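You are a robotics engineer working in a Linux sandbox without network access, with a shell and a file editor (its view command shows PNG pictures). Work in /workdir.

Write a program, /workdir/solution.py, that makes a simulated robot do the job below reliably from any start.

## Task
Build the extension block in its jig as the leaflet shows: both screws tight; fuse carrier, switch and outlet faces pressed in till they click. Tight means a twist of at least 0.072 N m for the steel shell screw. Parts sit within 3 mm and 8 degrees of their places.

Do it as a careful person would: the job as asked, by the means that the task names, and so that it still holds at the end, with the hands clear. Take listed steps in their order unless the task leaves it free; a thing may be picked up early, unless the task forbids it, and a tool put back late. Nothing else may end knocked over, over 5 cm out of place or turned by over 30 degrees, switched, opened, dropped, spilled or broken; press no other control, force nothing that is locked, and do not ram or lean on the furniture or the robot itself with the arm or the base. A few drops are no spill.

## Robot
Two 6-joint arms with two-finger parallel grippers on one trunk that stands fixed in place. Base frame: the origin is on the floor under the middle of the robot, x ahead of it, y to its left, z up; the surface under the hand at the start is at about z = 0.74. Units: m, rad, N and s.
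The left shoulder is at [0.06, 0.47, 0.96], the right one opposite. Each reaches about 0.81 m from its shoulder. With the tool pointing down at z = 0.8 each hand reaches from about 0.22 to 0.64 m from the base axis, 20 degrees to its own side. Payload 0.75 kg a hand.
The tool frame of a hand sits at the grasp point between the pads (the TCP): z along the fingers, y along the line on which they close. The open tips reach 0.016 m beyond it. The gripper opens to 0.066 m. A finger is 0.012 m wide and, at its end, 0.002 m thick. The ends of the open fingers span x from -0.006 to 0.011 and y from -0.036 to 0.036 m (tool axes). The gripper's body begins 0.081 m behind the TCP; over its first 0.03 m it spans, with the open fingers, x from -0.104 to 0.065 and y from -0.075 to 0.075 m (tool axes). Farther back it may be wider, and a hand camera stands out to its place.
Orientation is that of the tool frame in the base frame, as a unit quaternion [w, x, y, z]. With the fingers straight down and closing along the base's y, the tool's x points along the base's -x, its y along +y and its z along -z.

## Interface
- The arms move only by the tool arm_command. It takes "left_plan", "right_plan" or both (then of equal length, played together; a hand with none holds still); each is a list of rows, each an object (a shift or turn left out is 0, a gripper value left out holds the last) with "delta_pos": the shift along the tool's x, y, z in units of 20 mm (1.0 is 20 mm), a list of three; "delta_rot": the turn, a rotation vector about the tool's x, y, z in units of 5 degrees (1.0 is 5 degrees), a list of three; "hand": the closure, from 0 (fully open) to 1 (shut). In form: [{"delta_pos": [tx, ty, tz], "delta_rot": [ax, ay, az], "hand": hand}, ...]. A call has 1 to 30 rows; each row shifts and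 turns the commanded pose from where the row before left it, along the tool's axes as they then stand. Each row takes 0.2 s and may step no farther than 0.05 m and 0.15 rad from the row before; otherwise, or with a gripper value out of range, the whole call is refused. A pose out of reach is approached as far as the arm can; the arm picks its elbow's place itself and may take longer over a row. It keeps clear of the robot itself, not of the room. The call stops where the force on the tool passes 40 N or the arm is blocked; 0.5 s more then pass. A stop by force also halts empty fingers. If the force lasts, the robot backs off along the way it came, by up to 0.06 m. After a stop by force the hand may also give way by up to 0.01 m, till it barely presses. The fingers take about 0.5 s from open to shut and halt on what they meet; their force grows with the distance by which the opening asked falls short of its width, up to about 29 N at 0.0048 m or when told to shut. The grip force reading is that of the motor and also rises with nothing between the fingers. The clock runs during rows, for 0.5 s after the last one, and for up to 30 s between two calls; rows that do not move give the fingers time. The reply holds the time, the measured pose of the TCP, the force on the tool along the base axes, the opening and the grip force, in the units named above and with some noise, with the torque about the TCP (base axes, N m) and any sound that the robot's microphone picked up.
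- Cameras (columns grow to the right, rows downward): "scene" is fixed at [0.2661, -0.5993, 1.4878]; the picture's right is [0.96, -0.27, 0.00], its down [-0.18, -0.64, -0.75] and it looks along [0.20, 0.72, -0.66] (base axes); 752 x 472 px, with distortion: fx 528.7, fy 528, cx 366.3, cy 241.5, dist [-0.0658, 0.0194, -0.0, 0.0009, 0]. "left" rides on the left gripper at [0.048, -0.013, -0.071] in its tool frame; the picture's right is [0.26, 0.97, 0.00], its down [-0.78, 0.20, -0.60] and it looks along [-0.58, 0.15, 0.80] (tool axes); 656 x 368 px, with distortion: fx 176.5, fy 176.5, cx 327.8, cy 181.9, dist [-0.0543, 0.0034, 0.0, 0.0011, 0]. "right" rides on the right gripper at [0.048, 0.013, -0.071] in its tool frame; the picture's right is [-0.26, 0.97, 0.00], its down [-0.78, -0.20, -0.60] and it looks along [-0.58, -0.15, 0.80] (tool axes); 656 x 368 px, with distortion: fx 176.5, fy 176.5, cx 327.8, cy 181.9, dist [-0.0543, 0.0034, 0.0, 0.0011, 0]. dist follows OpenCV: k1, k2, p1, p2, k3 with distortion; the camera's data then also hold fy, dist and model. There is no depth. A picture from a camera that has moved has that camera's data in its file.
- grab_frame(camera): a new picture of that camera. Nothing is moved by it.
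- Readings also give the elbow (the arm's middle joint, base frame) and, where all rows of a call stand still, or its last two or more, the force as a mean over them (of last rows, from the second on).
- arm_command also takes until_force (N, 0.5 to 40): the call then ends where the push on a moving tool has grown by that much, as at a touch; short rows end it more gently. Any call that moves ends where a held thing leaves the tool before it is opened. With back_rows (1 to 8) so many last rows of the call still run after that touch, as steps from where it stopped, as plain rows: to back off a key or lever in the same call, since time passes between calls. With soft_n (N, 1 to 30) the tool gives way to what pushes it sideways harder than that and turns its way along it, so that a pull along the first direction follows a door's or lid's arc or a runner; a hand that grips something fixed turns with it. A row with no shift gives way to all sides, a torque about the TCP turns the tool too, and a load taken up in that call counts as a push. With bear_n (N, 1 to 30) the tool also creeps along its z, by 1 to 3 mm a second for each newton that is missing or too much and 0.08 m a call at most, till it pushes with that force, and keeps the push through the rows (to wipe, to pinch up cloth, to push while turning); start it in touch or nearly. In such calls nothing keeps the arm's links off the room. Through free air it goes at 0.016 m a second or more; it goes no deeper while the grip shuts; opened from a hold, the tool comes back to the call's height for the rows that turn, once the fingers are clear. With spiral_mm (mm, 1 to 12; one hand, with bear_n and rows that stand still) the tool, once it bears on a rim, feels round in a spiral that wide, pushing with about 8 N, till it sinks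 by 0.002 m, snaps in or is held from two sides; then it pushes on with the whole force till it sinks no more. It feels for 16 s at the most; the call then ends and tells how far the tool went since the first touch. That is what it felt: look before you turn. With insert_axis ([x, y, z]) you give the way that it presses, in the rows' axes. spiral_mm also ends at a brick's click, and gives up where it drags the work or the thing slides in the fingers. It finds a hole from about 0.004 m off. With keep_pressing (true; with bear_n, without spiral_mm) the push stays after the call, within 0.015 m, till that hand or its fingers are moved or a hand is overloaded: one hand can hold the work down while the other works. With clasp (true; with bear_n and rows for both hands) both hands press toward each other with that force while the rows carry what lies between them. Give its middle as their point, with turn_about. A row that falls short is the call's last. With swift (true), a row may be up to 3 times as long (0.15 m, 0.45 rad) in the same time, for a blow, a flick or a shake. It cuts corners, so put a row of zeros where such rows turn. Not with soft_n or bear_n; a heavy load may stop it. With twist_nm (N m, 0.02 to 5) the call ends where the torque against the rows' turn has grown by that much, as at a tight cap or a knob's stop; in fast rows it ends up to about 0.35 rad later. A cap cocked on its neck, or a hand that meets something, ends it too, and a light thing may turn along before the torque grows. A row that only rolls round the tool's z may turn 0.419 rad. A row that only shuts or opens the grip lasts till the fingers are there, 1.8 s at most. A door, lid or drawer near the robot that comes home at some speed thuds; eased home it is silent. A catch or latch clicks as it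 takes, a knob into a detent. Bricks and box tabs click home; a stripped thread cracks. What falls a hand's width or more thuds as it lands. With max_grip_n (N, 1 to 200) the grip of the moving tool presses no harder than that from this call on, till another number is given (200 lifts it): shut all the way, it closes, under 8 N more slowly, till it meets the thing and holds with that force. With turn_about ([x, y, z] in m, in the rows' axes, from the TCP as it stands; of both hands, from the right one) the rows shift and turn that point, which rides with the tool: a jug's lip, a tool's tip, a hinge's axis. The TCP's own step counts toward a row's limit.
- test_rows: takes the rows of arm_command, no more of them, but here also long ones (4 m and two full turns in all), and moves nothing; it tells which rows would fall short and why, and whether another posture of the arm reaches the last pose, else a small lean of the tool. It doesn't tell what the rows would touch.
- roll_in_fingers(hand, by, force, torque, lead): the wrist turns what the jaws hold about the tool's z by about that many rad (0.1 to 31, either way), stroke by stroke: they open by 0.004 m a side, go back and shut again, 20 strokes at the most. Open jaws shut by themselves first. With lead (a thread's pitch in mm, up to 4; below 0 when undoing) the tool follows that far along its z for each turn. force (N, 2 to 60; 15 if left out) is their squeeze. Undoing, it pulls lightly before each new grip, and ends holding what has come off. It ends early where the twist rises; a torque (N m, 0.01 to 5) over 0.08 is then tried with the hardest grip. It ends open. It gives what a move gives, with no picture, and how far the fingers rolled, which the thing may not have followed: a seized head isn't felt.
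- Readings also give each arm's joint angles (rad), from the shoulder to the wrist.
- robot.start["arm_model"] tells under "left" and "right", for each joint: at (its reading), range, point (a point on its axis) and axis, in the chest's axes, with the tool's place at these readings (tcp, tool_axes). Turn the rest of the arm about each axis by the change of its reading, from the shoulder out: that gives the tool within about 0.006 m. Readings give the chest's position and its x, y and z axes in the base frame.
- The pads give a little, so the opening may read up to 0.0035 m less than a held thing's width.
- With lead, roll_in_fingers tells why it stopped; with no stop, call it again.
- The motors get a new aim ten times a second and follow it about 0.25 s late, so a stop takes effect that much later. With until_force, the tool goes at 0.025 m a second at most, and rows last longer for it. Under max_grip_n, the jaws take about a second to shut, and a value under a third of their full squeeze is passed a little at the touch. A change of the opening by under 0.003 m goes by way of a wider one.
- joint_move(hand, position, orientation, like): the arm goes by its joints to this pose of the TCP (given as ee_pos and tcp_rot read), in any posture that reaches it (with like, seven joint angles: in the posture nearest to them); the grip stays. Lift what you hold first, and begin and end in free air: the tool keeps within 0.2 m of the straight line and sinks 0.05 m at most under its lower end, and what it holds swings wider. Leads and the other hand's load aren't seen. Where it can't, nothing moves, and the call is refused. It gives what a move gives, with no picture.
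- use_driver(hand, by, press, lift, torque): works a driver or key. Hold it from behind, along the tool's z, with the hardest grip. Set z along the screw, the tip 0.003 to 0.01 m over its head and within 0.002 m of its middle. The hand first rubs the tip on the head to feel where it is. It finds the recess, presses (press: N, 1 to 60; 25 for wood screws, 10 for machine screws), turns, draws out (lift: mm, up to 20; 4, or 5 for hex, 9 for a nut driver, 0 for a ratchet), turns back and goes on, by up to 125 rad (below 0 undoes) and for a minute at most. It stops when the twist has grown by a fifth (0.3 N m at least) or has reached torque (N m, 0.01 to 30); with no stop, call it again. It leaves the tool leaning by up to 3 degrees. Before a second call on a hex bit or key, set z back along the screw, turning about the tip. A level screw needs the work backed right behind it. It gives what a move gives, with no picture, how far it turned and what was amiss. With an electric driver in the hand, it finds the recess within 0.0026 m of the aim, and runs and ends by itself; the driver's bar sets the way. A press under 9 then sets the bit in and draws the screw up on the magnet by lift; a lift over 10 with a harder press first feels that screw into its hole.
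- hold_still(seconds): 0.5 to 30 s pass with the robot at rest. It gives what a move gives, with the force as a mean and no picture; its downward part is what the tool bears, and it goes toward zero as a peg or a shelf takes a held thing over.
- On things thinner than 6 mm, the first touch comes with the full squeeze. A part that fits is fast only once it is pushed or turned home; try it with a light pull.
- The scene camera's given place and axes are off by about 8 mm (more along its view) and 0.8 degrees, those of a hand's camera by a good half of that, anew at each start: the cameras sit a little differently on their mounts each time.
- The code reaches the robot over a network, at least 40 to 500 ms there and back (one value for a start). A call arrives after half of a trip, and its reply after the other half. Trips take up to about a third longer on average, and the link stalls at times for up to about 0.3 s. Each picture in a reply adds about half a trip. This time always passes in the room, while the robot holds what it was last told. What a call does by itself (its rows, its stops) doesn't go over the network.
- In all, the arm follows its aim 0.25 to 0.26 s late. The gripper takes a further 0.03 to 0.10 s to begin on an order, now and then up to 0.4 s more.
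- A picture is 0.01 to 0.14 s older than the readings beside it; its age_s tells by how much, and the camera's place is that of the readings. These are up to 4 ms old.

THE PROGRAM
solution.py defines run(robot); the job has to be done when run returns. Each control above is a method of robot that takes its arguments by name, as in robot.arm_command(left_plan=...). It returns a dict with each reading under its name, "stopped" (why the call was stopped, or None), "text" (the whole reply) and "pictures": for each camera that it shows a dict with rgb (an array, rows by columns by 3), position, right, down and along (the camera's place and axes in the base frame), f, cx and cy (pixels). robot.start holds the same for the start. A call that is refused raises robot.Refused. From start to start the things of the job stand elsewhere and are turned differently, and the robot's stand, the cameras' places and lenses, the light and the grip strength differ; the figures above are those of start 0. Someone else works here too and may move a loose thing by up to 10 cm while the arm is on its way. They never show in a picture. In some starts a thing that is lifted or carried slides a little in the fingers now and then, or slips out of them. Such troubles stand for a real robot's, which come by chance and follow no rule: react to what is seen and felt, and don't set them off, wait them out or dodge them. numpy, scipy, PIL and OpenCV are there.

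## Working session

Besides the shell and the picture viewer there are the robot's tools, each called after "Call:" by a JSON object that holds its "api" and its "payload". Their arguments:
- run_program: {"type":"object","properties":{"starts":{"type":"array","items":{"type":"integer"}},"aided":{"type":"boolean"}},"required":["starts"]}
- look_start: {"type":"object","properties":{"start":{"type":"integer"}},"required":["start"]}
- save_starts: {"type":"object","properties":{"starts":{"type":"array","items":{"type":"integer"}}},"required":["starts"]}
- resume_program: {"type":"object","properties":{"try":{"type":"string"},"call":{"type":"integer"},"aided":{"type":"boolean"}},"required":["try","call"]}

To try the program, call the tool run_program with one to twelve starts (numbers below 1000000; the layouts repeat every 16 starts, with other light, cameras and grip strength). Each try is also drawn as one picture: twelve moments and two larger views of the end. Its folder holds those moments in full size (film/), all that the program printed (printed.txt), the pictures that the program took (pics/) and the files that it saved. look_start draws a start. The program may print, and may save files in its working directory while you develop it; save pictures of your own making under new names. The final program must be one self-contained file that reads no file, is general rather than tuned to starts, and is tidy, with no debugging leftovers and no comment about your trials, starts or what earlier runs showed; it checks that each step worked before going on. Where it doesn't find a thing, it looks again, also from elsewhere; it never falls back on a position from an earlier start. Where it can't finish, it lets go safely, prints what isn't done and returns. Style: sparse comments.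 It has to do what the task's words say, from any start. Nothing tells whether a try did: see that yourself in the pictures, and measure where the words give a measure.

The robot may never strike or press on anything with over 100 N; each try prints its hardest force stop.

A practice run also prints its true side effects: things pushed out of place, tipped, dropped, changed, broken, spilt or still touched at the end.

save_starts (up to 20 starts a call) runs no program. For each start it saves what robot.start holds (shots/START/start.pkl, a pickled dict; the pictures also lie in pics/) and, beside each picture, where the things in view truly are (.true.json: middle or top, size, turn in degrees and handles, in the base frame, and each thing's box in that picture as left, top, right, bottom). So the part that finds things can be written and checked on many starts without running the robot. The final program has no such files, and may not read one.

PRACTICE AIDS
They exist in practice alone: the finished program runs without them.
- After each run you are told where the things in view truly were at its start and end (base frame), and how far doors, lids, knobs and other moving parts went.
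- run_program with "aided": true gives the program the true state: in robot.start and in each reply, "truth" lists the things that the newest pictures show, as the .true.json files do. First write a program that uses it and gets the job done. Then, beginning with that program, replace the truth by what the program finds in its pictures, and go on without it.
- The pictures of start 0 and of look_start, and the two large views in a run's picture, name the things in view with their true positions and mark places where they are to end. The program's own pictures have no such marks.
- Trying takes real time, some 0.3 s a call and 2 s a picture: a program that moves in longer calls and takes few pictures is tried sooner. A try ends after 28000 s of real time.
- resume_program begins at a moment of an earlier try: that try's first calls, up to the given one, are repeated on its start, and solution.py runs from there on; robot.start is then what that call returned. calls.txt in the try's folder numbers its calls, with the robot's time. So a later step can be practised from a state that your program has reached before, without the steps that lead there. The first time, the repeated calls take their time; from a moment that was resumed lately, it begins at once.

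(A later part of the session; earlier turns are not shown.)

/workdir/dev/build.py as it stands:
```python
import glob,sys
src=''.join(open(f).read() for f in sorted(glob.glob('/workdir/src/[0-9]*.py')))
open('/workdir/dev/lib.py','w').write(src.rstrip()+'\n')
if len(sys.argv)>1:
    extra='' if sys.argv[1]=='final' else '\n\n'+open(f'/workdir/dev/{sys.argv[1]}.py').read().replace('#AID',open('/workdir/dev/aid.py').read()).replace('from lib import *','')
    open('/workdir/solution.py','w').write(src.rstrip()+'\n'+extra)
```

```bash
cd /workdir; ls; wc -l src/*.py dev/exp7.py dev/aid.py dev/build.py dev/dry.py; cat src/00_geometry.py src/40_arm.py
```

```text
dev
pics
runs
shots
solution.py
src
src_old_010
start0
v
   145 src/00_geometry.py
   147 src/10_shapes.py
    93 src/15_parts.py
   203 src/20_vision.py
    74 src/30_room.py
   245 src/40_arm.py
   192 src/50_survey.py
   323 src/55_finding.py
   248 src/60_handling.py
   113 src/70_board.py
   121 src/80_assembly.py
   111 dev/exp7.py
    66 dev/aid.py
     6 dev/build.py
    72 dev/dry.py
  2159 total
"""Builds the extension block: finds the parts, pulls the jig within reach, assembles, pushes the jig back."""
import copy
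import functools
import itertools
import re
from types import SimpleNamespace as Record

import cv2
import numpy as np
from scipy.spatial import ConvexHull
from scipy.spatial.transform import Rotation

MM = 1e-3
DEG = np.pi / 180
X, Y, Z = np.eye(3)
RANDOM = np.random.default_rng(0)


# ---------------------------------------------------------------- geometry

def rot(vector):
    return cv2.Rodrigues(np.array(vector, float))[0]


def rotvec(R):
    return cv2.Rodrigues(np.ascontiguousarray(R[:3, :3]))[0].ravel()


def pose(R=None, p=(0, 0, 0)):
    T = np.eye(4)
    T[:3, 3] = p
    if R is not None:
        T[:3, :3] = R
    return T


def at(x=0, y=0, z=0, yaw=0):
    return pose(rot(Z * yaw), np.array([x, y, z]) * MM)


def inv(T):
    return pose(T[:3, :3].T, -T[:3, :3].T @ T[:3, 3])


def apply(T, points):
    return np.asarray(points) @ T[:3, :3].T + T[:3, 3]


def shifted(T, shift):
    return pose(T[:3, :3], T[:3, 3] + shift)


def nudged(T, step, pivot=None):
    """T shifted by step[:3] and turned by step[3:] about the pivot, all in the outer frame's axes."""
    R = rot(step[3:])
    pivot = T[:3, 3] if pivot is None else pivot
    return pose(R @ T[:3, :3], pivot + R @ (T[:3, 3] - pivot) + step[:3])


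def gap(A, B):
    """The step that takes A to B."""
    return np.r_[B[:3, 3] - A[:3, 3], rotvec(B[:3, :3] @ A[:3, :3].T)]


def norm(v):
    return np.sqrt(np.einsum('...k,...k', v, v))


def unit(v):
    return v / (norm(v)[..., None] + 1e-12)


def wrap(angle):
    return (angle + np.pi) % (2 * np.pi) - np.pi


def yaw_of(T):
    return np.arctan2(T[1, 0], T[0, 0])


def level(angle):
    return np.array([np.cos(angle), np.sin(angle), 0])


def downward(yaw, pitch=0, lean=0):
    """Tool axes with the camera's side toward yaw; a positive pitch lowers the camera's side."""
    return rot(Z * yaw) @ np.diag([1., -1, -1]) @ rot(X * lean) @ rot(-Y * pitch)


# ---------------------------------------------------------------- arm kinematics

SHOULDER = {'left': np.array([.06, .47, .96]), 'right': np.array([.06, -.47, .96])}
UPPER_ARM, FOREARM, HAND = np.array([.05955, 0, .3]), .3, .19975
LOWEST = np.array([-2.9, -1.7, .5, -2.9, .3, -2.95])
HIGHEST = np.array([2.9, 1.18, 2.9, 2.9, 2.12, 2.95])


def chain(side, q):
    """Tool pose, elbow, wrist and joint axes."""
    waist = rot(Z * q[0])
    elbow = SHOULDER[side] + waist @ rot(Y * q[1]) @ UPPER_ARM
    forearm = waist @ rot(Y * (q[1] + q[2])) @ rot(Z * q[3])
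    wrist = elbow + FOREARM * forearm[:, 2]
    R = forearm @ rot(Y * q[4]) @ rot(Z * q[5])
    axes = np.array([Z, waist[:, 1], waist[:, 1], forearm[:, 2], forearm[:, 1], R[:, 2]])
    return pose(R, wrist + HAND * R[:, 2]), elbow, wrist, axes


def forward(side, q):
    return chain(side, q)[0]


def jacobian(side, q, point):
    _, elbow, wrist, axes = chain(side, q)
    origins = np.array([SHOULDER[side], SHOULDER[side], elbow, wrist, wrist, wrist])
    return np.c_[np.cross(axes, point - origins), axes].T


def inverse(side, T):
    """Joint angles for a tool pose or an array of them; beyond reach the elbow comes out straight."""
    w = T[..., :3, 3] - HAND * T[..., :3, 2] - SHOULDER[side]
    length, crank = norm(UPPER_ARM), np.arctan2(UPPER_ARM[0], UPPER_ARM[2])
    bend = np.arccos(np.clip((norm(w) ** 2 - length ** 2 - FOREARM ** 2) / (2 * length * FOREARM), -1, 1))
    waist = np.arctan2(w[..., 1], w[..., 0])
    lift = (np.arctan2(norm(w[..., :2]), w[..., 2]) - crank
            - np.arctan2(FOREARM * np.sin(bend), length + FOREARM * np.cos(bend)))
    c, s, C, S = np.cos(waist), np.sin(waist), np.cos(lift + bend + crank), np.sin(lift + bend + crank)
    M = np.stack([c * C, s * C, -S, -s, c, 0 * c, c * S, s * S, C], -1).reshape(*w.shape, 3) @ T[..., :3, :3]
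    return np.stack([waist, lift, bend + crank, np.arctan2(M[..., 1, 2], M[..., 0, 2]),
                     np.arccos(np.clip(M[..., 2, 2], -1, 1)), np.arctan2(M[..., 2, 1], -M[..., 2, 0])], -1)


def allowed(q):
    return ((q > LOWEST) & (q < HIGHEST)).all(-1)


def awkwardness(side, T):
    """The cost of working at each tool pose: near the ends of the joints' ranges or with the hand aslant."""
    q = inverse(side, T)
    bend, wrist, roll, slant = q[..., 2], q[..., 4], np.abs(q[..., 5]), 1 + T[..., 2, 2]
    excess = [3 * (.85 - bend), 4 * (bend - 2.1), 4 * (.65 - wrist), 2 * (roll - 2.5)]
    possible = allowed(q) & (bend > .62) & (wrist > .4) & (roll < 2.8) & (slant < .5)
    return np.where(possible, np.maximum(excess, 0).sum(0) + 4 * slant, np.inf)


# ---------------------------------------------------------------- one arm

class Trouble(Exception):
    """A step did not work out; the caller retries."""


class Lost(Trouble):
    """The part is not where it was thought to be."""


OPEN = .066
STIFFNESS = np.array([65, 200, 200, 40, 200, 13])
PARKED = {side: pose(downward(np.pi), [.27, sign * .47, 1.09]) for side, sign in (('left', 1), ('right', -1))}


def quaternion_pose(position, q):
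    w, v = q[0], np.array(q[1:], float)
    return pose(rot(unit(v) * 2 * np.arctan2(norm(v), w)), position)


def camera_pose(picture):
    u, _, vt = np.linalg.svd(np.array([picture['right'], picture['down'], picture['along']]).T)
    return pose(u @ vt, picture['position'])


def between(A, B, step, turn=.08):
    """Poses on the straight way from A to B, without A."""
    way = gap(A, B)
    n = int(max(1, np.ceil(norm(way[:3]) / step), np.ceil(norm(way[3:]) / turn)))
    return [nudged(A, way * k / n) for k in range(1, n + 1)]


class Arm:
    """Poses are true ones: the readings plus the joint offsets that the calibration finds."""

    def __init__(self, robot, side):
        self.robot, self.side, self.sounds = robot, side, []
        self.offset = self.usual_offset = np.zeros(6)
        self.read(robot.start)
        self.aim, self.goal = self.read_pose, self.q
        self.heading = self.slack = self.lag = np.zeros(6)
        self.opening, self.part = OPEN, None
        self.picture = robot.start['pictures'][side]
        self.given_mount = inv(self.read_pose) @ camera_pose(self.picture)
        self.mount = self.seen_mount = self.given_mount
        self.masks, self.mat_colour = {}, None

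    def read(self, reply):
        self.reply = reply
        self.read_pose = quaternion_pose(reply[self.side + '_ee_pos'], reply[self.side + '_tcp_rot'])
        self.width = reply[self.side + '_gripper_width']
        self.sounds += re.findall(r'snap|pop|crack', ' '.join(re.findall(r'heard: .*', reply['text'])))

    @property
    def q(self):
        return inverse(self.side, self.read_pose) + self.offset

    @property
    def T(self):
        return forward(self.side, self.q)

    def correct(self, offset):
        self.goal, self.offset = self.goal - self.offset + offset, offset

    def points(self):
        load = [apply(inv(self.part.grip), self.part.kind.skin)] if self.part else []
        return np.vstack([hand_points(self.opening), *load])

    def friction(self, q):
        """How far each joint's command has to lead it."""
        reach = np.hypot(*(chain(self.side, q)[2] - SHOULDER[self.side])[:2])
        band = .003 + .02 * reach
        return np.array([0, -band, .006, 0, -.006, 0]) + self.heading * [.0046, band, .007, .0035, .003, .005]

    def send(self, aims, hand=None, **options):
        """Plays commanded poses; returns why the arm stopped early, if it did."""
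        steps = []
        for T in aims:
            steps += between(steps[-1] if steps else self.aim, T, .047, .145)
        for first in range(0, len(steps), 30):
            rows = []
            for T in steps[first:first + 30]:
                move, self.aim = inv(self.aim) @ T, T
                rows.append({'delta_pos': (move[:3, 3] / .02).tolist(), 'delta_rot': (rotvec(move) / (5 * DEG)).tolist()})
                if hand is not None:
                    rows[-1]['hand'] = float(hand)
            self.read(self.robot.arm_command(**{self.side + '_plan': rows}, **options))
            if self.reply['stopped']:
                self.aim, self.goal = self.read_pose, self.q
                return self.reply['stopped']
            if 'out of reach' in self.reply['text']:
                self.aim, self.goal = self.command(self.q), self.q
                return 'out of reach'

    def command(self, q, push=(0, 0, 0)):
        """The pose to ask for: each joint is led by its friction and by the force to be exerted."""
        lead = jacobian(self.side, q, forward(self.side, q)[:3, 3])[:3].T @ push / STIFFNESS
        return forward(self.side, q - self.offset + self.friction(q) + self.lag + lead)

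    def play(self, path, opening=None, force=(0, 0, 0), **options):
        aims = []
        for q in path:
            self.slack = np.clip(self.slack + (q - self.goal) / 5e-4, -1, 1)
            self.heading, self.goal = np.where(np.abs(self.slack) == 1, self.slack, self.heading), q
            aims.append(self.command(q, force))
        if opening is not None:
            self.opening = opening
        return self.send(aims, None if opening is None else 1 - opening / OPEN, **options)

    def move(self, *poses, step=.012, fine=False, **options):
        return self.play(self.line(*poses, step=step, fine=fine), **options)

    def stay(self, rows, **options):
        return self.play([self.goal] * rows, **options)

    def settle(self):
        """Goes on from where the arm is; the waist rests in the middle of its friction."""
        self.goal = self.q
        self.heading, self.slack = self.heading * [0, 1, 1, 1, 1, 1], self.slack * [0, 1, 1, 1, 1, 1]

    def relax(self):
        """Goes on from where the arm is, with all joints in the middle of their friction, where none creeps."""
        self.goal = self.q
        self.heading = self.slack = self.lag = np.zeros(6)

    def jog(self, step, heading, rows=1):
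        self.heading, self.slack, start, self.goal = heading, np.zeros(6), self.goal, self.goal + step
        return self.send([self.command(start + step * k / rows) for k in range(1, rows + 1)])

    def reset(self):
        """The commanded pose drifts and cannot be read; after a move by the joints it is the measured one."""
        self.relax()
        T = self.command(self.goal)
        self.read(self.robot.joint_move(hand=self.side, position=T[:3, 3].tolist(),
                                        orientation=np.roll(Rotation.from_matrix(T[:3, :3]).as_quat(), 1).tolist(),
                                        like=list(self.reply[self.side + '_joint angles'])))
        self.aim, self.goal = self.read_pose, self.q

    def trim(self):
        """Learns from how far the free arm has missed its goal."""
        self.lag = np.clip(self.lag + (self.goal - self.q) * [0, .8, .6, .6, .6, .6], -.02, .02)
        self.settle()

    def without_waist(self, T):
        """T swung about the fingertips into the arm's present plane, since the waist only moves in jerks."""
        tips, wrist, waist = apply(T, .022 * Z), apply(T, -HAND * Z), self.goal[0]
        for _ in range(2):
            swing = level(waist + np.pi / 2) @ (wrist - SHOULDER[self.side]) / (wrist - tips)[2]
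            T = nudged(T, np.r_[0, 0, 0, level(waist) * swing], tips)
            wrist = apply(T, -HAND * Z)
        return T

    def line(self, *poses, step=.012, fine=False, start=None):
        ends = [forward(self.side, self.goal) if start is None else start]
        ends += [self.without_waist(T) if fine else T for T in poses]
        return [inverse(self.side, T) for a, b in zip(ends, ends[1:]) for T in between(a, b, step)]

    def sweep(self, q0, q1, step=.012):
        """The straight way in joint space, without its start."""
        probes = [forward(self.side, q) for q in np.linspace(q0, q1, 5)]
        steps = np.array([gap(a, b) for a, b in zip(probes, probes[1:])])
        n = int(np.ceil(4 * max(norm(steps[:, :3]).max(), norm(steps[:, 3:]).max() * .15, 1e-6) / step))
        return np.linspace(q0, q1, n + 1)[1:]

    def raised(self, q, height):
        T = forward(self.side, q)
        T[2, 3] = max(T[2, 3], height)
        inward = unit((SHOULDER[self.side] - T[:3, 3]) * [1, 1, 0])
        for pull in np.arange(0, .2, .01):
            if inverse(self.side, shifted(T, inward * pull))[2] > .6:
                break
        return np.clip(inverse(self.side, shifted(T, inward * pull)), LOWEST, HIGHEST)

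    def route(self, goal, obstacles, margin):
        """Joint positions between which the straight ways to the goal are free, or None."""
        points, start = self.points(), self.goal
        ends = [(obstacles.arm_clearance(self.side, q, points), forward(self.side, q)[:3, 3]) for q in (start, goal)]

        def free(q):
            tip = forward(self.side, q)[:3, 3]
            need = min(margin, *(clearance - .002 + .1 * norm(tip - end) for clearance, end in ends))
            return obstacles.arm_clearance(self.side, q, points) > need

        def clear(*way):
            return all(free(q) for a, b in zip(way, way[1:]) for path in [self.sweep(a, b)]
                       for k in (2, 0, 1, 3) for q in path[k::4])

        low = max(end[2] for _, end in ends)
        for via in [[]] + [[self.raised(start, z), self.raised(goal, z)] for z in (low + .025, .88, .94, 1.02) if z > low]:
            if clear(start, *via, goal):
                return [start, *via, goal]
        trees = [[start]], [[goal]]
        for k in range(500):
            own, other = trees[k % 2], trees[1 - k % 2]
            way = own[RANDOM.integers(len(own))]
            step = (RANDOM.normal(size=6) + [0, 0, 1, 0, 0, 0]) * [.04, .04, .04, .2, .2, .4] * RANDOM.uniform(.2, 1.3)
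            q = inverse(self.side, nudged(forward(self.side, way[-1]), step))
            if allowed(q) and norm(q - way[-1]) < 1.5 and clear(way[-1], q):
                own.append(way + [q])
                rest = min(other, key=lambda end: norm(end[-1] - q) - 5 * forward(self.side, end[-1])[2, 3])
                if clear(q, rest[-1]):
                    way = (own[-1] + rest[::-1])[::1 - 2 * (k % 2)]
                    for i in range(len(way) - 2, 0, -1):
                        if clear(way[i - 1], way[i + 1]):
                            del way[i]
                    return way

    def paced(self, way, obstacles):
        """One joint position for each row; slow where there is little room."""
        points, rows = self.points(), []
        for a, b in zip(way, way[1:]):
            path = np.vstack([a, self.sweep(a, b)])
            poses = [forward(self.side, q) for q in path]
            steps = np.array([gap(P, Q) for P, Q in zip(poses, poses[1:])])
            speed = np.clip([.7 * obstacles.arm_clearance(self.side, q, points) for q in path[1:]], .012, .036)
            time = np.r_[0, np.cumsum(np.maximum(norm(steps[:, :3]), norm(steps[:, 3:]) * .27) / speed + 1e-6)]
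            ticks = np.linspace(0, time[-1], int(time[-1]) + 2)[1:]
            rows += [a + (b - a) * share for share in np.interp(ticks, time, np.linspace(0, 1, len(time)))] + [b]
        return rows

    def look(self):
        self.picture = self.robot.grab_frame(camera=self.side)['pictures'][self.side]
        return self.view()

    def view(self):
        view = View(self.picture, np.eye(4))
        view.arm, view.width = self, self.width
        view.read_q = inverse(self.side, camera_pose(self.picture) @ inv(self.given_mount))
        self.locate(view)
        key = round(self.width / MM)
        if key not in self.masks:
            self.masks[key] = hand_mask(view, self.seen_mount, key * MM)
        view.range = self.masks[key]
        return view

    def locate(self, view):
        view.tool = forward(self.side, view.read_q + self.offset)
        view.T = view.tool @ self.mount

    def find_camera(self, pictures):
        self.seen_mount, score = find_mount([View(p, self.given_mount) for p in pictures], self.width)
        self.mount, self.masks = self.seen_mount, {}
        return score
```

```bash
cd /workdir; cat src/10_shapes.py src/15_parts.py src/20_vision.py
```

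```text
# ---------------------------------------------------------------- shapes (mm)

def box(x, y, width, depth, bottom, top):
    return np.array(list(itertools.product((x - width / 2, x + width / 2), (y - depth / 2, y + depth / 2),
                                           (bottom, top))), float)


def slab(width, depth, radius, bottom, top):
    arc = np.linspace(0, np.pi / 2, 4)
    return np.array([[i * (width / 2 - radius + radius * np.cos(a)), j * (depth / 2 - radius + radius * np.sin(a)), z]
                     for i in (-1, 1) for j in (-1, 1) for a in arc for z in (bottom, top)])


def lathe(*profile, x=0, sides=12):
    angles = np.arange(sides) * 2 * np.pi / sides
    return np.array([[x + r * np.cos(a), r * np.sin(a), z] for a in angles for r, z in profile])


def walls(x, width, depth, thick, bottom, top):
    return ([box(x + s * (width + thick) / 2, 0, thick, depth + 2 * thick, bottom, top) for s in (-1, 1)]
            + [box(x, s * (depth + thick) / 2, width, thick, bottom, top) for s in (-1, 1)])


def outline(x, y, width, depth, z):
    corners = box(x, y, width, depth, z, z)[[0, 2, 6, 4]]
    return [(corners[k - 1], corners[k]) for k in range(4)]


def fill(x, y, z, step):
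    """Points over the surface of a box given by its three ranges."""
    axes = [np.linspace(a, b, 1 + int(np.ceil((b - a) / step))) for a, b in (x, y, z)]
    points = np.array(list(itertools.product(*axes)))
    return points[((points == points.min(0)) | (points == points.max(0))).any(1)]


class Shape:
    """The first convex solid less the cuts, plus the other solids; marks are lines drawn on it."""

    def __init__(self, solids, cuts=(), marks=(), step=1.5, channel='colour', polar=False):
        self.solids, self.cuts, self.channel, self.polar = solids, len(cuts), channel, polar
        self.corners = np.vstack(solids) * MM
        planes, self.first, lines = [], [], []
        for k, points in enumerate([solids[0], *cuts, *solids[1:]]):
            hull = ConvexHull(points * MM)
            eq = hull.equations
            self.first.append(len(planes))
            planes += list(eq[np.unique(np.round(eq, 6) + 0., axis=0, return_index=True)[1]])
            for i, neighbours in enumerate(hull.neighbors):
                for corner, j in enumerate(neighbours):
                    if j > i and eq[i, :3] @ eq[j, :3] < .9999:
                        lines.append((*hull.points[np.delete(hull.simplices[i], corner)], k))
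        lines += [(a * MM, b * MM, -1) for a, b in marks]
        self.planes = np.array(planes)
        self.owner = np.repeat(np.arange(len(self.first)), np.diff(self.first + [len(planes)]))
        samples = []
        for a, b, k in lines:
            n = int(np.clip(norm(b - a) / (step * MM), 1, 100))
            samples += [np.r_[a + (b - a) * (i + .5) / n, (b - a) / n, k] for i in range(n)]
        samples = np.array(samples)
        self.points, self.spans, self.is_mark = samples[:, :3], samples[:, 3:6], samples[:, 6] < 0

    def holds(self, points):
        within = np.maximum.reduceat(points @ self.planes[:, :3].T + self.planes[:, 3], self.first, axis=1) < 0
        return within[:, 0] & ~within[:, 1:self.cuts + 1].any(1) | within[:, self.cuts + 1:].any(1)

    def cast(self, origin, rays):
        """Distance (9 where nothing is hit), surface normal and solid along each ray."""
        slope = (rays @ self.planes[:, :3].T).astype(np.float32)
        slope[slope == 0] = 1e-12
        t = -(self.planes[:, :3] @ origin + self.planes[:, 3]).astype(np.float32) / slope
        enter = np.maximum.reduceat(np.where(slope < 0, t, -9), self.first, axis=1)
        leave = np.minimum.reduceat(np.where(slope > 0, t, 9), self.first, axis=1)
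        n, row = self.cuts + 1, np.arange(len(rays))
        through = np.zeros(len(rays), int)
        for _ in range(min(self.cuts, 3)):
            exits = np.where((enter[:, 1:n] < enter[:, :1] + 2e-6) & (leave[:, 1:n] > enter[:, :1]), leave[:, 1:n], -9)
            cut = exits.argmax(1)
            inside = exits[row, cut] > 0
            enter[inside, 0], through[inside] = exits[row, cut][inside], cut[inside] + 1
        enter[(enter > leave - 2e-6) | (enter < 0)] = 9
        enter[:, 1:n] = 9
        solid = enter.argmin(1)
        depth = enter[row, solid]
        solid = np.where(solid == 0, through, solid)
        face = np.where(self.owner == solid[:, None], np.abs(t - depth[:, None]), 99).argmin(1)
        normal = self.planes[face, :3] * np.where((solid > 0) & (solid < n), -1, 1)[:, None]
        return depth, normal, np.where(depth < 9, solid, -1)

    def edges(self, T, view):
        """The edge samples that the view shows; each one's side vector points to the farther surface."""
        i = np.flatnonzero(view.sees(apply(T, self.points)))
        origin = apply(inv(T), view.T[:3, 3])
        distance = norm(self.points[i] - origin)
        ray = unit(self.points[i] - origin)
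        side = np.cross(ray, unit(self.spans[i]))
        across, side = norm(side), unit(side)
        a, b = (self.cast(origin, ray + s * side * 4e-5 / distance[:, None]) for s in (1, -1))
        swap = a[0] < b[0]
        jump = np.abs(a[0] - b[0]) > 8e-4
        keep = ((np.abs(np.minimum(a[0], b[0]) - distance) < 6e-4) & (across > .15)
                & (jump | ((a[1] * b[1]).sum(1) < .8) | self.is_mark[i]))
        outer = np.maximum(a[0], b[0]) > 8
        far_up = (np.where(swap, b[1][:, 2], a[1][:, 2]) > .9) & ~outer
        near_up = np.where(swap, a[1][:, 2], b[1][:, 2]) > .9
        shade = np.where(near_up & (~far_up | jump), -1, np.where(far_up & ~near_up & ~jump, 1, 0))
        return Record(points=self.points[i][keep], spans=self.spans[i][keep], outer=outer[keep], shade=shade[keep],
                      side=(side * np.where(swap, -1, 1)[:, None])[keep], mark=self.is_mark[i][keep])


# The jig's frame: origin under the middle of the lower shell, x toward the cord, y away from the robot.
FLOOR, RIM, LID = 2.6, 16, 30
SCREW_X, FACE_X, FUSE_X, SWITCH_X, SLEEVE_X, STRIP_X, STRIP_Y = (-100, 79), (-71, -37, -3), 28, 56, 97, -37, 9.5
MAT, BOARD = (0, -45, 526, 240), (0, -45, 536, 250)
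BOARD_THICKNESS = 12
BENCH_FRONT = -.28
STOPS = [box(s * 115.5, 0, 10, 28, 0, 6) for s in (-1, 1)] + [box(0, s * 33.5, 100, 10, 0, 6) for s in (-1, 1)]
FIXTURES = ([box(187, -33, 30, 26, 0, 6), box(172, -100, 56, 22, 0, 12), box(237, -107, 30, 30, 0, 58)]
            + [box(-205 + x, y, 10, 16, 0, 6) for x in (-40, 40) for y in (0, 40)])
LOWER_SOLIDS = ([slab(220, 56, 6, 0, RIM)]
                + [wall for x in SCREW_X for wall in walls(x, 4.8, 4.8, 2.6, FLOOR, 26.6)]
                + walls(FUSE_X, 12.5, 28.5, 2.7, FLOOR, 9.7) + walls(SWITCH_X, 20.5, 26.5, 2.7, FLOOR, 9.7)
                + walls(SLEEVE_X, 14.5, 18.6, 2.6, FLOOR, 7.1)
                + [box(STRIP_X + x, a * STRIP_Y + b * 2.5, 4.7, 2.4, FLOOR, 9.2) for x in (-44, -16, 16, 44)
                   for a in (-1, 1) for b in (-1, 1)]
                + [box(STRIP_X + b * 49.7, a * STRIP_Y, 2.4, 6, FLOOR, 9.2) for a in (-1, 1) for b in (-1, 1)]
                + [box(a * 94, b * 23.3, 8, 2.4, FLOOR, 20) for a in (-1, 1) for b in (-1, 1)])
LOWER_CUTS = [slab(214, 50, 3, FLOOR, RIM), box(108.5, 0, 3, 13, 12, RIM)]
UPPER_CUTS = ([slab(214, 50, 3, 0, 11.4), box(FUSE_X, 0, 13.4, 29.4, 11, 14), box(SWITCH_X, 0, 21.4, 27.6, 11, 14)]
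              + [box(x, 0, 26, 34, 11, 14) for x in FACE_X] + [lathe((2.5, 11), (2.5, 14), x=x) for x in SCREW_X])
LOWER = Shape(LOWER_SOLIDS, LOWER_CUTS, step=2.5, polar=True)
CLOSED = Shape([slab(220, 56, 6, 0, RIM + 13.8)], [cut + RIM * Z for cut in UPPER_CUTS], step=2)
MAT_SHAPE = Shape([box(*MAT, -.01, 0)], step=5, channel='green', polar=True)

# A finger in the tool's axes, from its pad's plane outward; the lines are its outline as the hand's camera sees it.
FINGER = [np.array([[-1.3, 0, 16], [8, 0, 16], [8.3, 2.4, 16], [-1.3, 2.4, 16], [-29, 7.7, -60], [24, 7.7, -60],
                    [19, 25, -35], [-19, 25, -35], [24, 26, -60], [-29, 26, -60]]),
          np.array([[x, y, z] for y in (7, 26) for x, z in ((18, -38), (27, -46), (28, -56), (22, -85),
                                                            (-24, -85), (-24, -45))])]
PAD_X = 3.4
FINGER_LINES = [((-3.7, .7, 9.4), (-24, 6.4, -46.7), 14, 1), ((1.5, 0, 16), (5.2, 0, 16), 3, -1),
                ((9.4, 4.9, 10.5), (17, 21.7, -27.7), 12, -1)]


def on_finger(points, sign, width):
    return np.asarray(points, float) * [1, sign, 1] + [0, sign * width / MM / 2, 0]


def along_x(points, z):
    return points[:, [2, 1, 0]] + [0, 0, z]


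def ring(y, radius, z):
    points = lathe((radius, z), sides=10) + [0, y, 0]
    return list(zip(points, np.roll(points, 1, 0)))


class Kind:
    """A sort of part. Its frame has the origin under its middle and the jig's axes when it is in place.

    holds: (point, closing axis, width); the first is the one to assemble with.
    bites: how far the fingertips may reach past that point.
    depth: how far the part sinks into its seat; catch: how much of that is left when it meets its snap or thread.
    foot: half the length and width of its underside; lean: its tilt about x and y while it seeks its seat.
    patch: a box on the part and its colours, which tell its top from its bottom.
    """

    def __init__(self, name, colours, shape, seats, holds, bites, depth, foot, lean, catch=0, twins=2, patch=None,
                 holes=()):
        self.name, self.colours, self.shape, self.seats, self.patch = name, colours, shape, seats, patch
        self.depth, self.catch = depth * MM, catch * MM
        self.foot, self.lean = np.r_[foot, 0] * MM, np.r_[lean, 0] * DEG
        self.low, self.high = shape.corners.min(0), shape.corners.max(0)
        self.middle, self.size = (self.low + self.high) / 2, norm(self.high - self.low)
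        self.skin = fill(*zip(self.low, self.high), .012)
        inner = RANDOM.uniform(self.low, self.high, (600, 3))
        self.inner = inner[shape.holds(inner)][:70] - self.middle
        margin = .003 + .02 * self.size
        self.outer = fill(*zip(self.low - margin, self.high + margin), margin + .1 * self.size) - self.middle
        self.outer = np.vstack([self.outer] + [np.array(hole) * MM - self.middle for hole in holes])
        self.twins = [at(yaw=2 * np.pi * k / twins) for k in range(twins)]
        self.grips = []
        for (point, axis, width), angle, flip, bite, twin in itertools.product(
                holds, np.arange(-180, 180, 7.5) * DEG, (0, np.pi), bites, self.twins[:max(1, twins // 2)]):
            R = rot(axis * angle) @ downward(flip + np.pi / 2 * axis[0])
            self.grips.append(Record(T=twin @ pose(R, (point + R @ [-PAD_X, 0, bite - 16]) * MM), width=width * MM,
                                     cost=.12 * (bites[0] - bite), seating=axis is holds[0][1] and R[2, 2] < -.6))


STRIP = Kind('contact strip', ['brass'],
             Shape([box(0, 0, 96, 2.1, 0, 12.6)] + [box(x, 0, 8, 4, 11.6, 18.6) for x in (-34, 0, 34)]),
             [at(STRIP_X, y, FLOOR) for y in (STRIP_Y, -STRIP_Y)], [((0, 0, 14), Y, 4)], (6, 3, 0),
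             depth=6.6, foot=(46, 0), lean=(0, 1.5))
SWITCH = Kind('switch', ['black', 'red'], Shape([box(0, 0, 19.6, 25.6, .2, 27.6), box(0, 0, 14.8, 20.3, 27.6, 31.5)]),
              [at(SWITCH_X, 0, FLOOR)], [((0, 0, 19), Y, 26), ((0, 0, 19), X, 20)], (8, 5, 2, -1),
              depth=7, foot=(10, 13), lean=(3, 3), catch=4.4, patch=(box(0, 0, 16, 22, 28, 33), ['red']))
FUSE = Kind('fuse carrier', ['blue'], Shape([box(0, 0, 11.7, 27.6, .2, 29.8)], marks=outline(0, 0, 2.4, 16.5, 29.8)),
            [at(FUSE_X, 0, FLOOR)], [((0, 0, 20), Y, 28), ((0, 0, 20), X, 12)], (9, 5, 2, -1),
            depth=7, foot=(6, 14), lean=(2.5, 4), catch=4.4,
            patch=(box(0, 0, 14, 19, 11, 13), ['brass', 'wood', 'bench', 'grey', 'white', 'black']))
SLEEVE = Kind('cord sleeve', ['grey'],
              Shape([box(0, 0, 13.8, 17.5, .2, 19.6), along_x(lathe((6.7, 7), (4.1, 24.1)), 11.7)]),
              [at(SLEEVE_X, 0, FLOOR)], [((0, 0, 13), Y, 18), ((8.5, 0, 11.7), X, 31)], (6, 3, 0, -2),
              depth=4.4, foot=(7, 9), lean=(3, 3), twins=1)
UPPER = Kind('upper shell', ['white'], Shape([slab(220, 56, 6, 0, 13.8)], UPPER_CUTS, step=2),
             [at(0, 0, RIM)], [((x, 0, 8), Y, 56) for x in (3, -22, 28)], (5, 2),
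             depth=5, foot=(0, 25), lean=(1.5, 0), twins=1,
             holes=[(x + a, b, 12) for x in FACE_X + (SWITCH_X,) for a in (-5, 0, 5) for b in (-8, -3, 3, 8)])
SCREW = Kind('screw', ['steel'], Shape([lathe((4.5, 16.2), (4.5, 19.4)), lathe((2.1, 0), (2.1, 16.2))], step=1),
             [at(x, 0, LID - 16) for x in SCREW_X], [((0, 0, 18), Y, 9)], (4, 2),
             depth=16, foot=(0, 2), lean=(4, 0), catch=8, twins=12)
FACE = Kind('outlet face', ['pink'], Shape([slab(31, 38.8, 3, 6.8, 11.8), box(0, 0, 25, 33, 0, 6.8)],
                                           marks=ring(9.5, 2.4, 11.8) + ring(-9.5, 2.4, 11.8)),
            [at(x, 0, LID - 7) for x in FACE_X], [((0, 0, 9.5), Y, 39), ((0, 0, 9.5), X, 31)], (4, 1.5),
            depth=7, foot=(12.5, 16.5), lean=(2.5, 2.5), catch=4)
KINDS = STRIP, SWITCH, FUSE, SLEEVE, UPPER, SCREW, FACE


class Part:
    """T is its pose; grip is the pose of the tool that holds it, in the part's frame."""

    def __init__(self, kind, T):
        self.kind, self.seat, self.grip = kind, None, None
        self.place(T)

    def place(self, T):
        self.T = T
        if self.kind is SCREW and abs(T[2, 2]) < .9:
            self.T = T @ at(yaw=np.arctan2(T[2, 1], T[2, 0]))

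    @property
    def centre(self):
        return apply(self.T, self.kind.middle)

    def block(self):
        return around(self.T, self.kind.shape.corners / MM, 'part')

    def solids(self):
        return [apply(self.T, solid * MM) for solid in self.kind.shape.solids]


# ---------------------------------------------------------------- pictures

class View:
    """One picture with the camera's pose T; range is how far (level, mm) each pixel sees, 0 on the fingers."""

    def __init__(self, picture, T):
        self.rgb, self.T = picture['rgb'], T
        self.K = np.array([[picture['f'], 0, picture['cx']], [0, picture['fy'], picture['cy']], [0, 0, 1]])
        self.dist = np.array(picture['dist'], float)
        self.range = np.full(self.rgb.shape[:2], 9999, np.int16)
        self.cache = {}

    def project(self, points):
        c = (np.asarray(points) - self.T[:3, 3]) @ self.T[:3, :3]
        depth = np.maximum(c[..., 2], .3 * norm(c))
        x, y = c[..., 0] / depth, c[..., 1] / depth
        r = x * x + y * y
        k1, k2, p1, p2, k3 = self.dist
        g = 1 + r * (k1 + r * (k2 + r * k3))
        return np.stack([self.K[0, 0] * (x * g + 2 * p1 * x * y + p2 * (r + 2 * x * x)) + self.K[0, 2],
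                         self.K[1, 1] * (y * g + p1 * (r + 2 * y * y) + 2 * p2 * x * y) + self.K[1, 2]], -1)

    def rays(self, pixels):
        flat = cv2.undistortPointsIter(np.array(pixels, float).reshape(-1, 1, 2), self.K, self.dist, None, None,
                                       (3, 20, 1e-7)).reshape(-1, 2)
        return unit(np.c_[flat, np.ones(len(flat))] @ self.T[:3, :3].T)

    def sees(self, points, uv=None):
        offset = np.asarray(points) - self.T[:3, 3]
        uv = self.project(points) if uv is None else uv
        (u, v), (rows, columns) = np.moveaxis(uv, -1, 0), self.range.shape
        inside = (u > 3) & (u < columns - 4) & (v > 3) & (v < rows - 4) & (offset @ self.T[:3, 2] > .33 * norm(offset))
        reach = self.range[((v + .5) * inside).astype(int), ((u + .5) * inside).astype(int)]
        return inside & (np.hypot(offset[..., 0], offset[..., 1]) < reach * MM)

    def channel(self, name):
        if name not in self.cache:
            self.cache[name] = CHANNELS[name](self).astype(np.float32)
        return self.cache[name]

    def gradient(self, name, blur):
        if (name, blur) not in self.cache:
            image = cv2.GaussianBlur(self.channel(name), (0, 0), blur)
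            self.cache[name, blur] = [np.atleast_3d(g) * blur for g in np.gradient(image, axis=(1, 0))]
        return self.cache[name, blur]


def greenness(view):
    rgb = cv2.GaussianBlur(view.rgb.astype(np.float32), (0, 0), .8)
    return np.clip((rgb[..., 1] - rgb[..., 0]) / (rgb[..., 1] + rgb[..., 0] + 20), -.1, .12) * 2


CHANNELS = {
    'colour': lambda view: np.sqrt(view.rgb / np.float32(255) + .02),
    'log': lambda view: np.log(view.rgb.mean(2) + 60),
    'green': greenness,
}


def sample(image, uv, how=cv2.INTER_CUBIC):
    uv = uv.astype(np.float32)
    return cv2.remap(image, uv[..., 0], uv[..., 1], how, borderMode=cv2.BORDER_REPLICATE)


def edge_peaks(image, uv, normal, span, polarity):
    """Offsets and strengths of the edges met along each normal; a known polarity damps the others."""
    steps = np.arange(-span - 1, span + 1.01, .5)
    line = uv[:, None] + steps[None, :, None] * normal[:, None]
    along = normal[:, None, ::-1] * [1, -1]
    profile = np.atleast_3d(sum(sample(image, line + k * along) for k in (-1, 0, 1)) / 3)
    change = profile[:, 2:] - profile[:, :-2]
    g = np.sqrt((change ** 2).mean(2)) * np.where(change.mean(2) * polarity[:, None] < 0, .15, 1)
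    before, middle, after = g[:, :-2], g[:, 1:-1], g[:, 2:]
    peak = (middle >= before) & (middle > after)
    return steps[2:-2] + peak * .25 * (after - before) / np.maximum(2 * middle - after - before, 1e-6), middle * peak


def edge_terms(view, shape, T, edges, span, pivot):
    """For each edge sample: how the pose moves it in the picture, the peaks near it, and its weight."""
    points = apply(T, edges.points)
    uv = view.project(points)
    slope = np.stack([view.project(points + 1e-5 * axis) - uv for axis in (X, Y, Z)], 1) * 1e5
    along = np.einsum('nk,nkj->nj', edges.spans @ T[:3, :3].T, slope)
    normal = unit(along[:, ::-1] * [1, -1])
    push = np.einsum('nkj,nj->nk', slope, normal)
    sign = np.where((push * (edges.side @ T[:3, :3].T)).sum(1) < 0, -1, 1)[:, None]
    offsets, strengths = edge_peaks(view.channel(shape.channel), uv, normal * sign, span, edges.shade * shape.polar)
    return np.c_[push, np.cross(points - pivot, push)] * sign, offsets, strengths, np.minimum(norm(along) / 3, 1)


def pull_to_edges(terms, span, prior, moved):
    """The step that best takes the samples to their peaks, its certainty, and each sample's support."""
    J, offsets, strengths, length = (np.concatenate(part) for part in zip(*terms))
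    appeal = strengths ** 2.5 / (strengths ** 2 + .03 ** 2)
    step = np.zeros(len(prior))
    for scale in np.geomspace(span * .7, max(.4, span * .25), 6):
        pull = appeal * np.exp(-.5 * ((offsets - (J @ step)[:, None]) / scale) ** 2)
        total = pull.sum(1)
        support = length * total / (total + .08)
        weighted = J * (support / (3 * scale ** 2))[:, None]
        info = weighted.T @ J
        step = np.linalg.solve(info + prior, weighted.T @ ((pull * offsets).sum(1) / (total + 1e-9)) - prior @ moved)
    return step, Record(info=info, score=support.sum() / length.sum(), count=length.sum())


def certainty(spread, axes=np.eye(3)):
    """spread: a pose's doubt in mm and degrees along the axes."""
    frame = np.kron(np.eye(2), axes)
    return frame @ np.diag(1 / (np.array(spread) * np.repeat([MM, DEG], 3)) ** 2) @ frame.T


def fit(shapes, T, views, spread, spans=(5, 3, 2, 1.5), axes=np.eye(3), pivot=(0, 0, 0)):
    """Moves shapes that share a pose onto the pictures' edges; they turn about the pivot, a point of theirs."""
    start, result = T @ pose(p=pivot), Record(T=T, score=0, info=np.zeros((6, 6)), count=0)
    for k, span in enumerate(spans):
        if k % 3 == 0:
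            seen = [(view, shape, edges) for view in views for shape in shapes for edges in [shape.edges(T, view)]
                    if len(edges.points) > 5]
        if seen:
            centre = T @ pose(p=pivot)
            terms = [edge_terms(view, shape, T, edges, span, centre[:3, 3]) for view, shape, edges in seen]
            step, result = pull_to_edges(terms, span, certainty(spread, axes), gap(start, centre))
            result.T = T = nudged(T, step, centre[:3, 3])
    return result


def lattice(reach, step):
    return np.array(list(itertools.product(*[np.arange(-(r // step), r // step + 1) * step for r in reach]))) * MM


def edge_match(shape, T, views, shifts, blur=1., most=120):
    """How well the shape's edges lie on the pictures' edges, for each of the shifts."""
    total, weight = np.zeros(len(shifts)), 1e-9
    for view in views:
        edges = shape.edges(T, view)
        if len(edges.points) < 6:
            continue
        few = slice(None, None, 1 + len(edges.points) // most)
        points = apply(T, edges.points[few])
        uv = view.project(points)
        along = view.project(points + edges.spans[few] @ T[:3, :3].T) - uv
        length = norm(along) * few.step
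        normal = unit(along[:, ::-1] * [1, -1])
        aside = view.project(points + .1 * MM * unit(edges.side[few]) @ T[:3, :3].T) - uv
        nx, ny = (normal * np.sign((aside * normal).sum(1))[:, None]).T[..., None].astype(np.float32)
        moved = view.project((points + shifts[:, None]).astype(np.float32))
        gx, gy = (np.atleast_3d(sample(g, moved, cv2.INTER_LINEAR)) for g in view.gradient(shape.channel, blur))
        across, aslant = gx * nx + gy * ny, gx * ny - gy * nx
        strength = np.maximum(np.sqrt((across ** 2).mean(2)) - np.sqrt((aslant ** 2).mean(2)), 0)
        if shape.polar:
            strength *= across.mean(2) * edges.shade[few] >= 0
        total += strength / (strength + .015) @ length
        weight += length.sum()
    return total / weight


class Hidden:
    """A shape without the edges that lie behind the screens, each a shape and its pose."""

    def __init__(self, shape, screens):
        self.shape, self.screens, self.channel, self.polar = shape, screens, shape.channel, shape.polar

    def edges(self, T, view):
        edges = self.shape.edges(T, view)
        for screen, U in self.screens:
            origin = apply(inv(U), view.T[:3, 3])
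            rays = apply(inv(U) @ T, edges.points) - origin
            if len(rays):
                keep = screen.cast(origin, unit(rays))[0] > norm(rays) - .0015
                edges = Record(**{name: values[keep] for name, values in vars(edges).items()})
        return edges


class FingerOutline:
    channel, polar = 'log', True

    def __init__(self, width):
        rows = [np.c_[np.linspace(a, b, n), np.tile(np.r_[unit(b - a) * 4, np.cross(Y, unit(b - a)) * turn], (n, 1))]
                for sign in (-1, 1) for *ends, n, turn in FINGER_LINES for a, b in [on_finger(ends, sign, width)]]
        self.rows = np.vstack(rows) * MM

    def edges(self, T, view):
        rows = self.rows[view.sees(apply(T, self.rows[:, :3]))]
        return Record(points=rows[:, :3], spans=rows[:, 3:6], side=rows[:, 6:], shade=np.ones(len(rows)))


def find_mount(views, width):
    """Where the camera truly sits on the hand, from the fingers' outline; the views hold its given place."""
    fingers, shifts = FingerOutline(width), lattice((13, 13, 13), 1.5)
    match = edge_match(fingers, np.eye(4), views, shifts, 2.) - (norm(shifts) / .08) ** 2
    found = fit([fingers], pose(p=shifts[match.argmax()]), views, (3, 3, 3, .3, .3, .3), (6, 4, 3, 2, 2))
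    return inv(found.T) @ views[0].T, found.score


def hand_mask(view, mount, width):
    fingers = Shape([on_finger(solid, sign, width) for sign in (-1, 1) for solid in FINGER], step=100)
    rows, columns = view.range.shape
    pixels = np.mgrid[1.5:rows:4, 1.5:columns:4][::-1].reshape(2, -1).T
    hit = fingers.cast(mount[:3, 3], view.rays(pixels) @ view.T[:3, :3] @ mount[:3, :3].T)[0] < 9
    soft = cv2.resize(hit.reshape(rows // 4, columns // 4).astype(np.float32), (columns, rows))
    return (cv2.GaussianBlur(soft, (0, 0), 2.5) < .1) * np.int16(9999)
```

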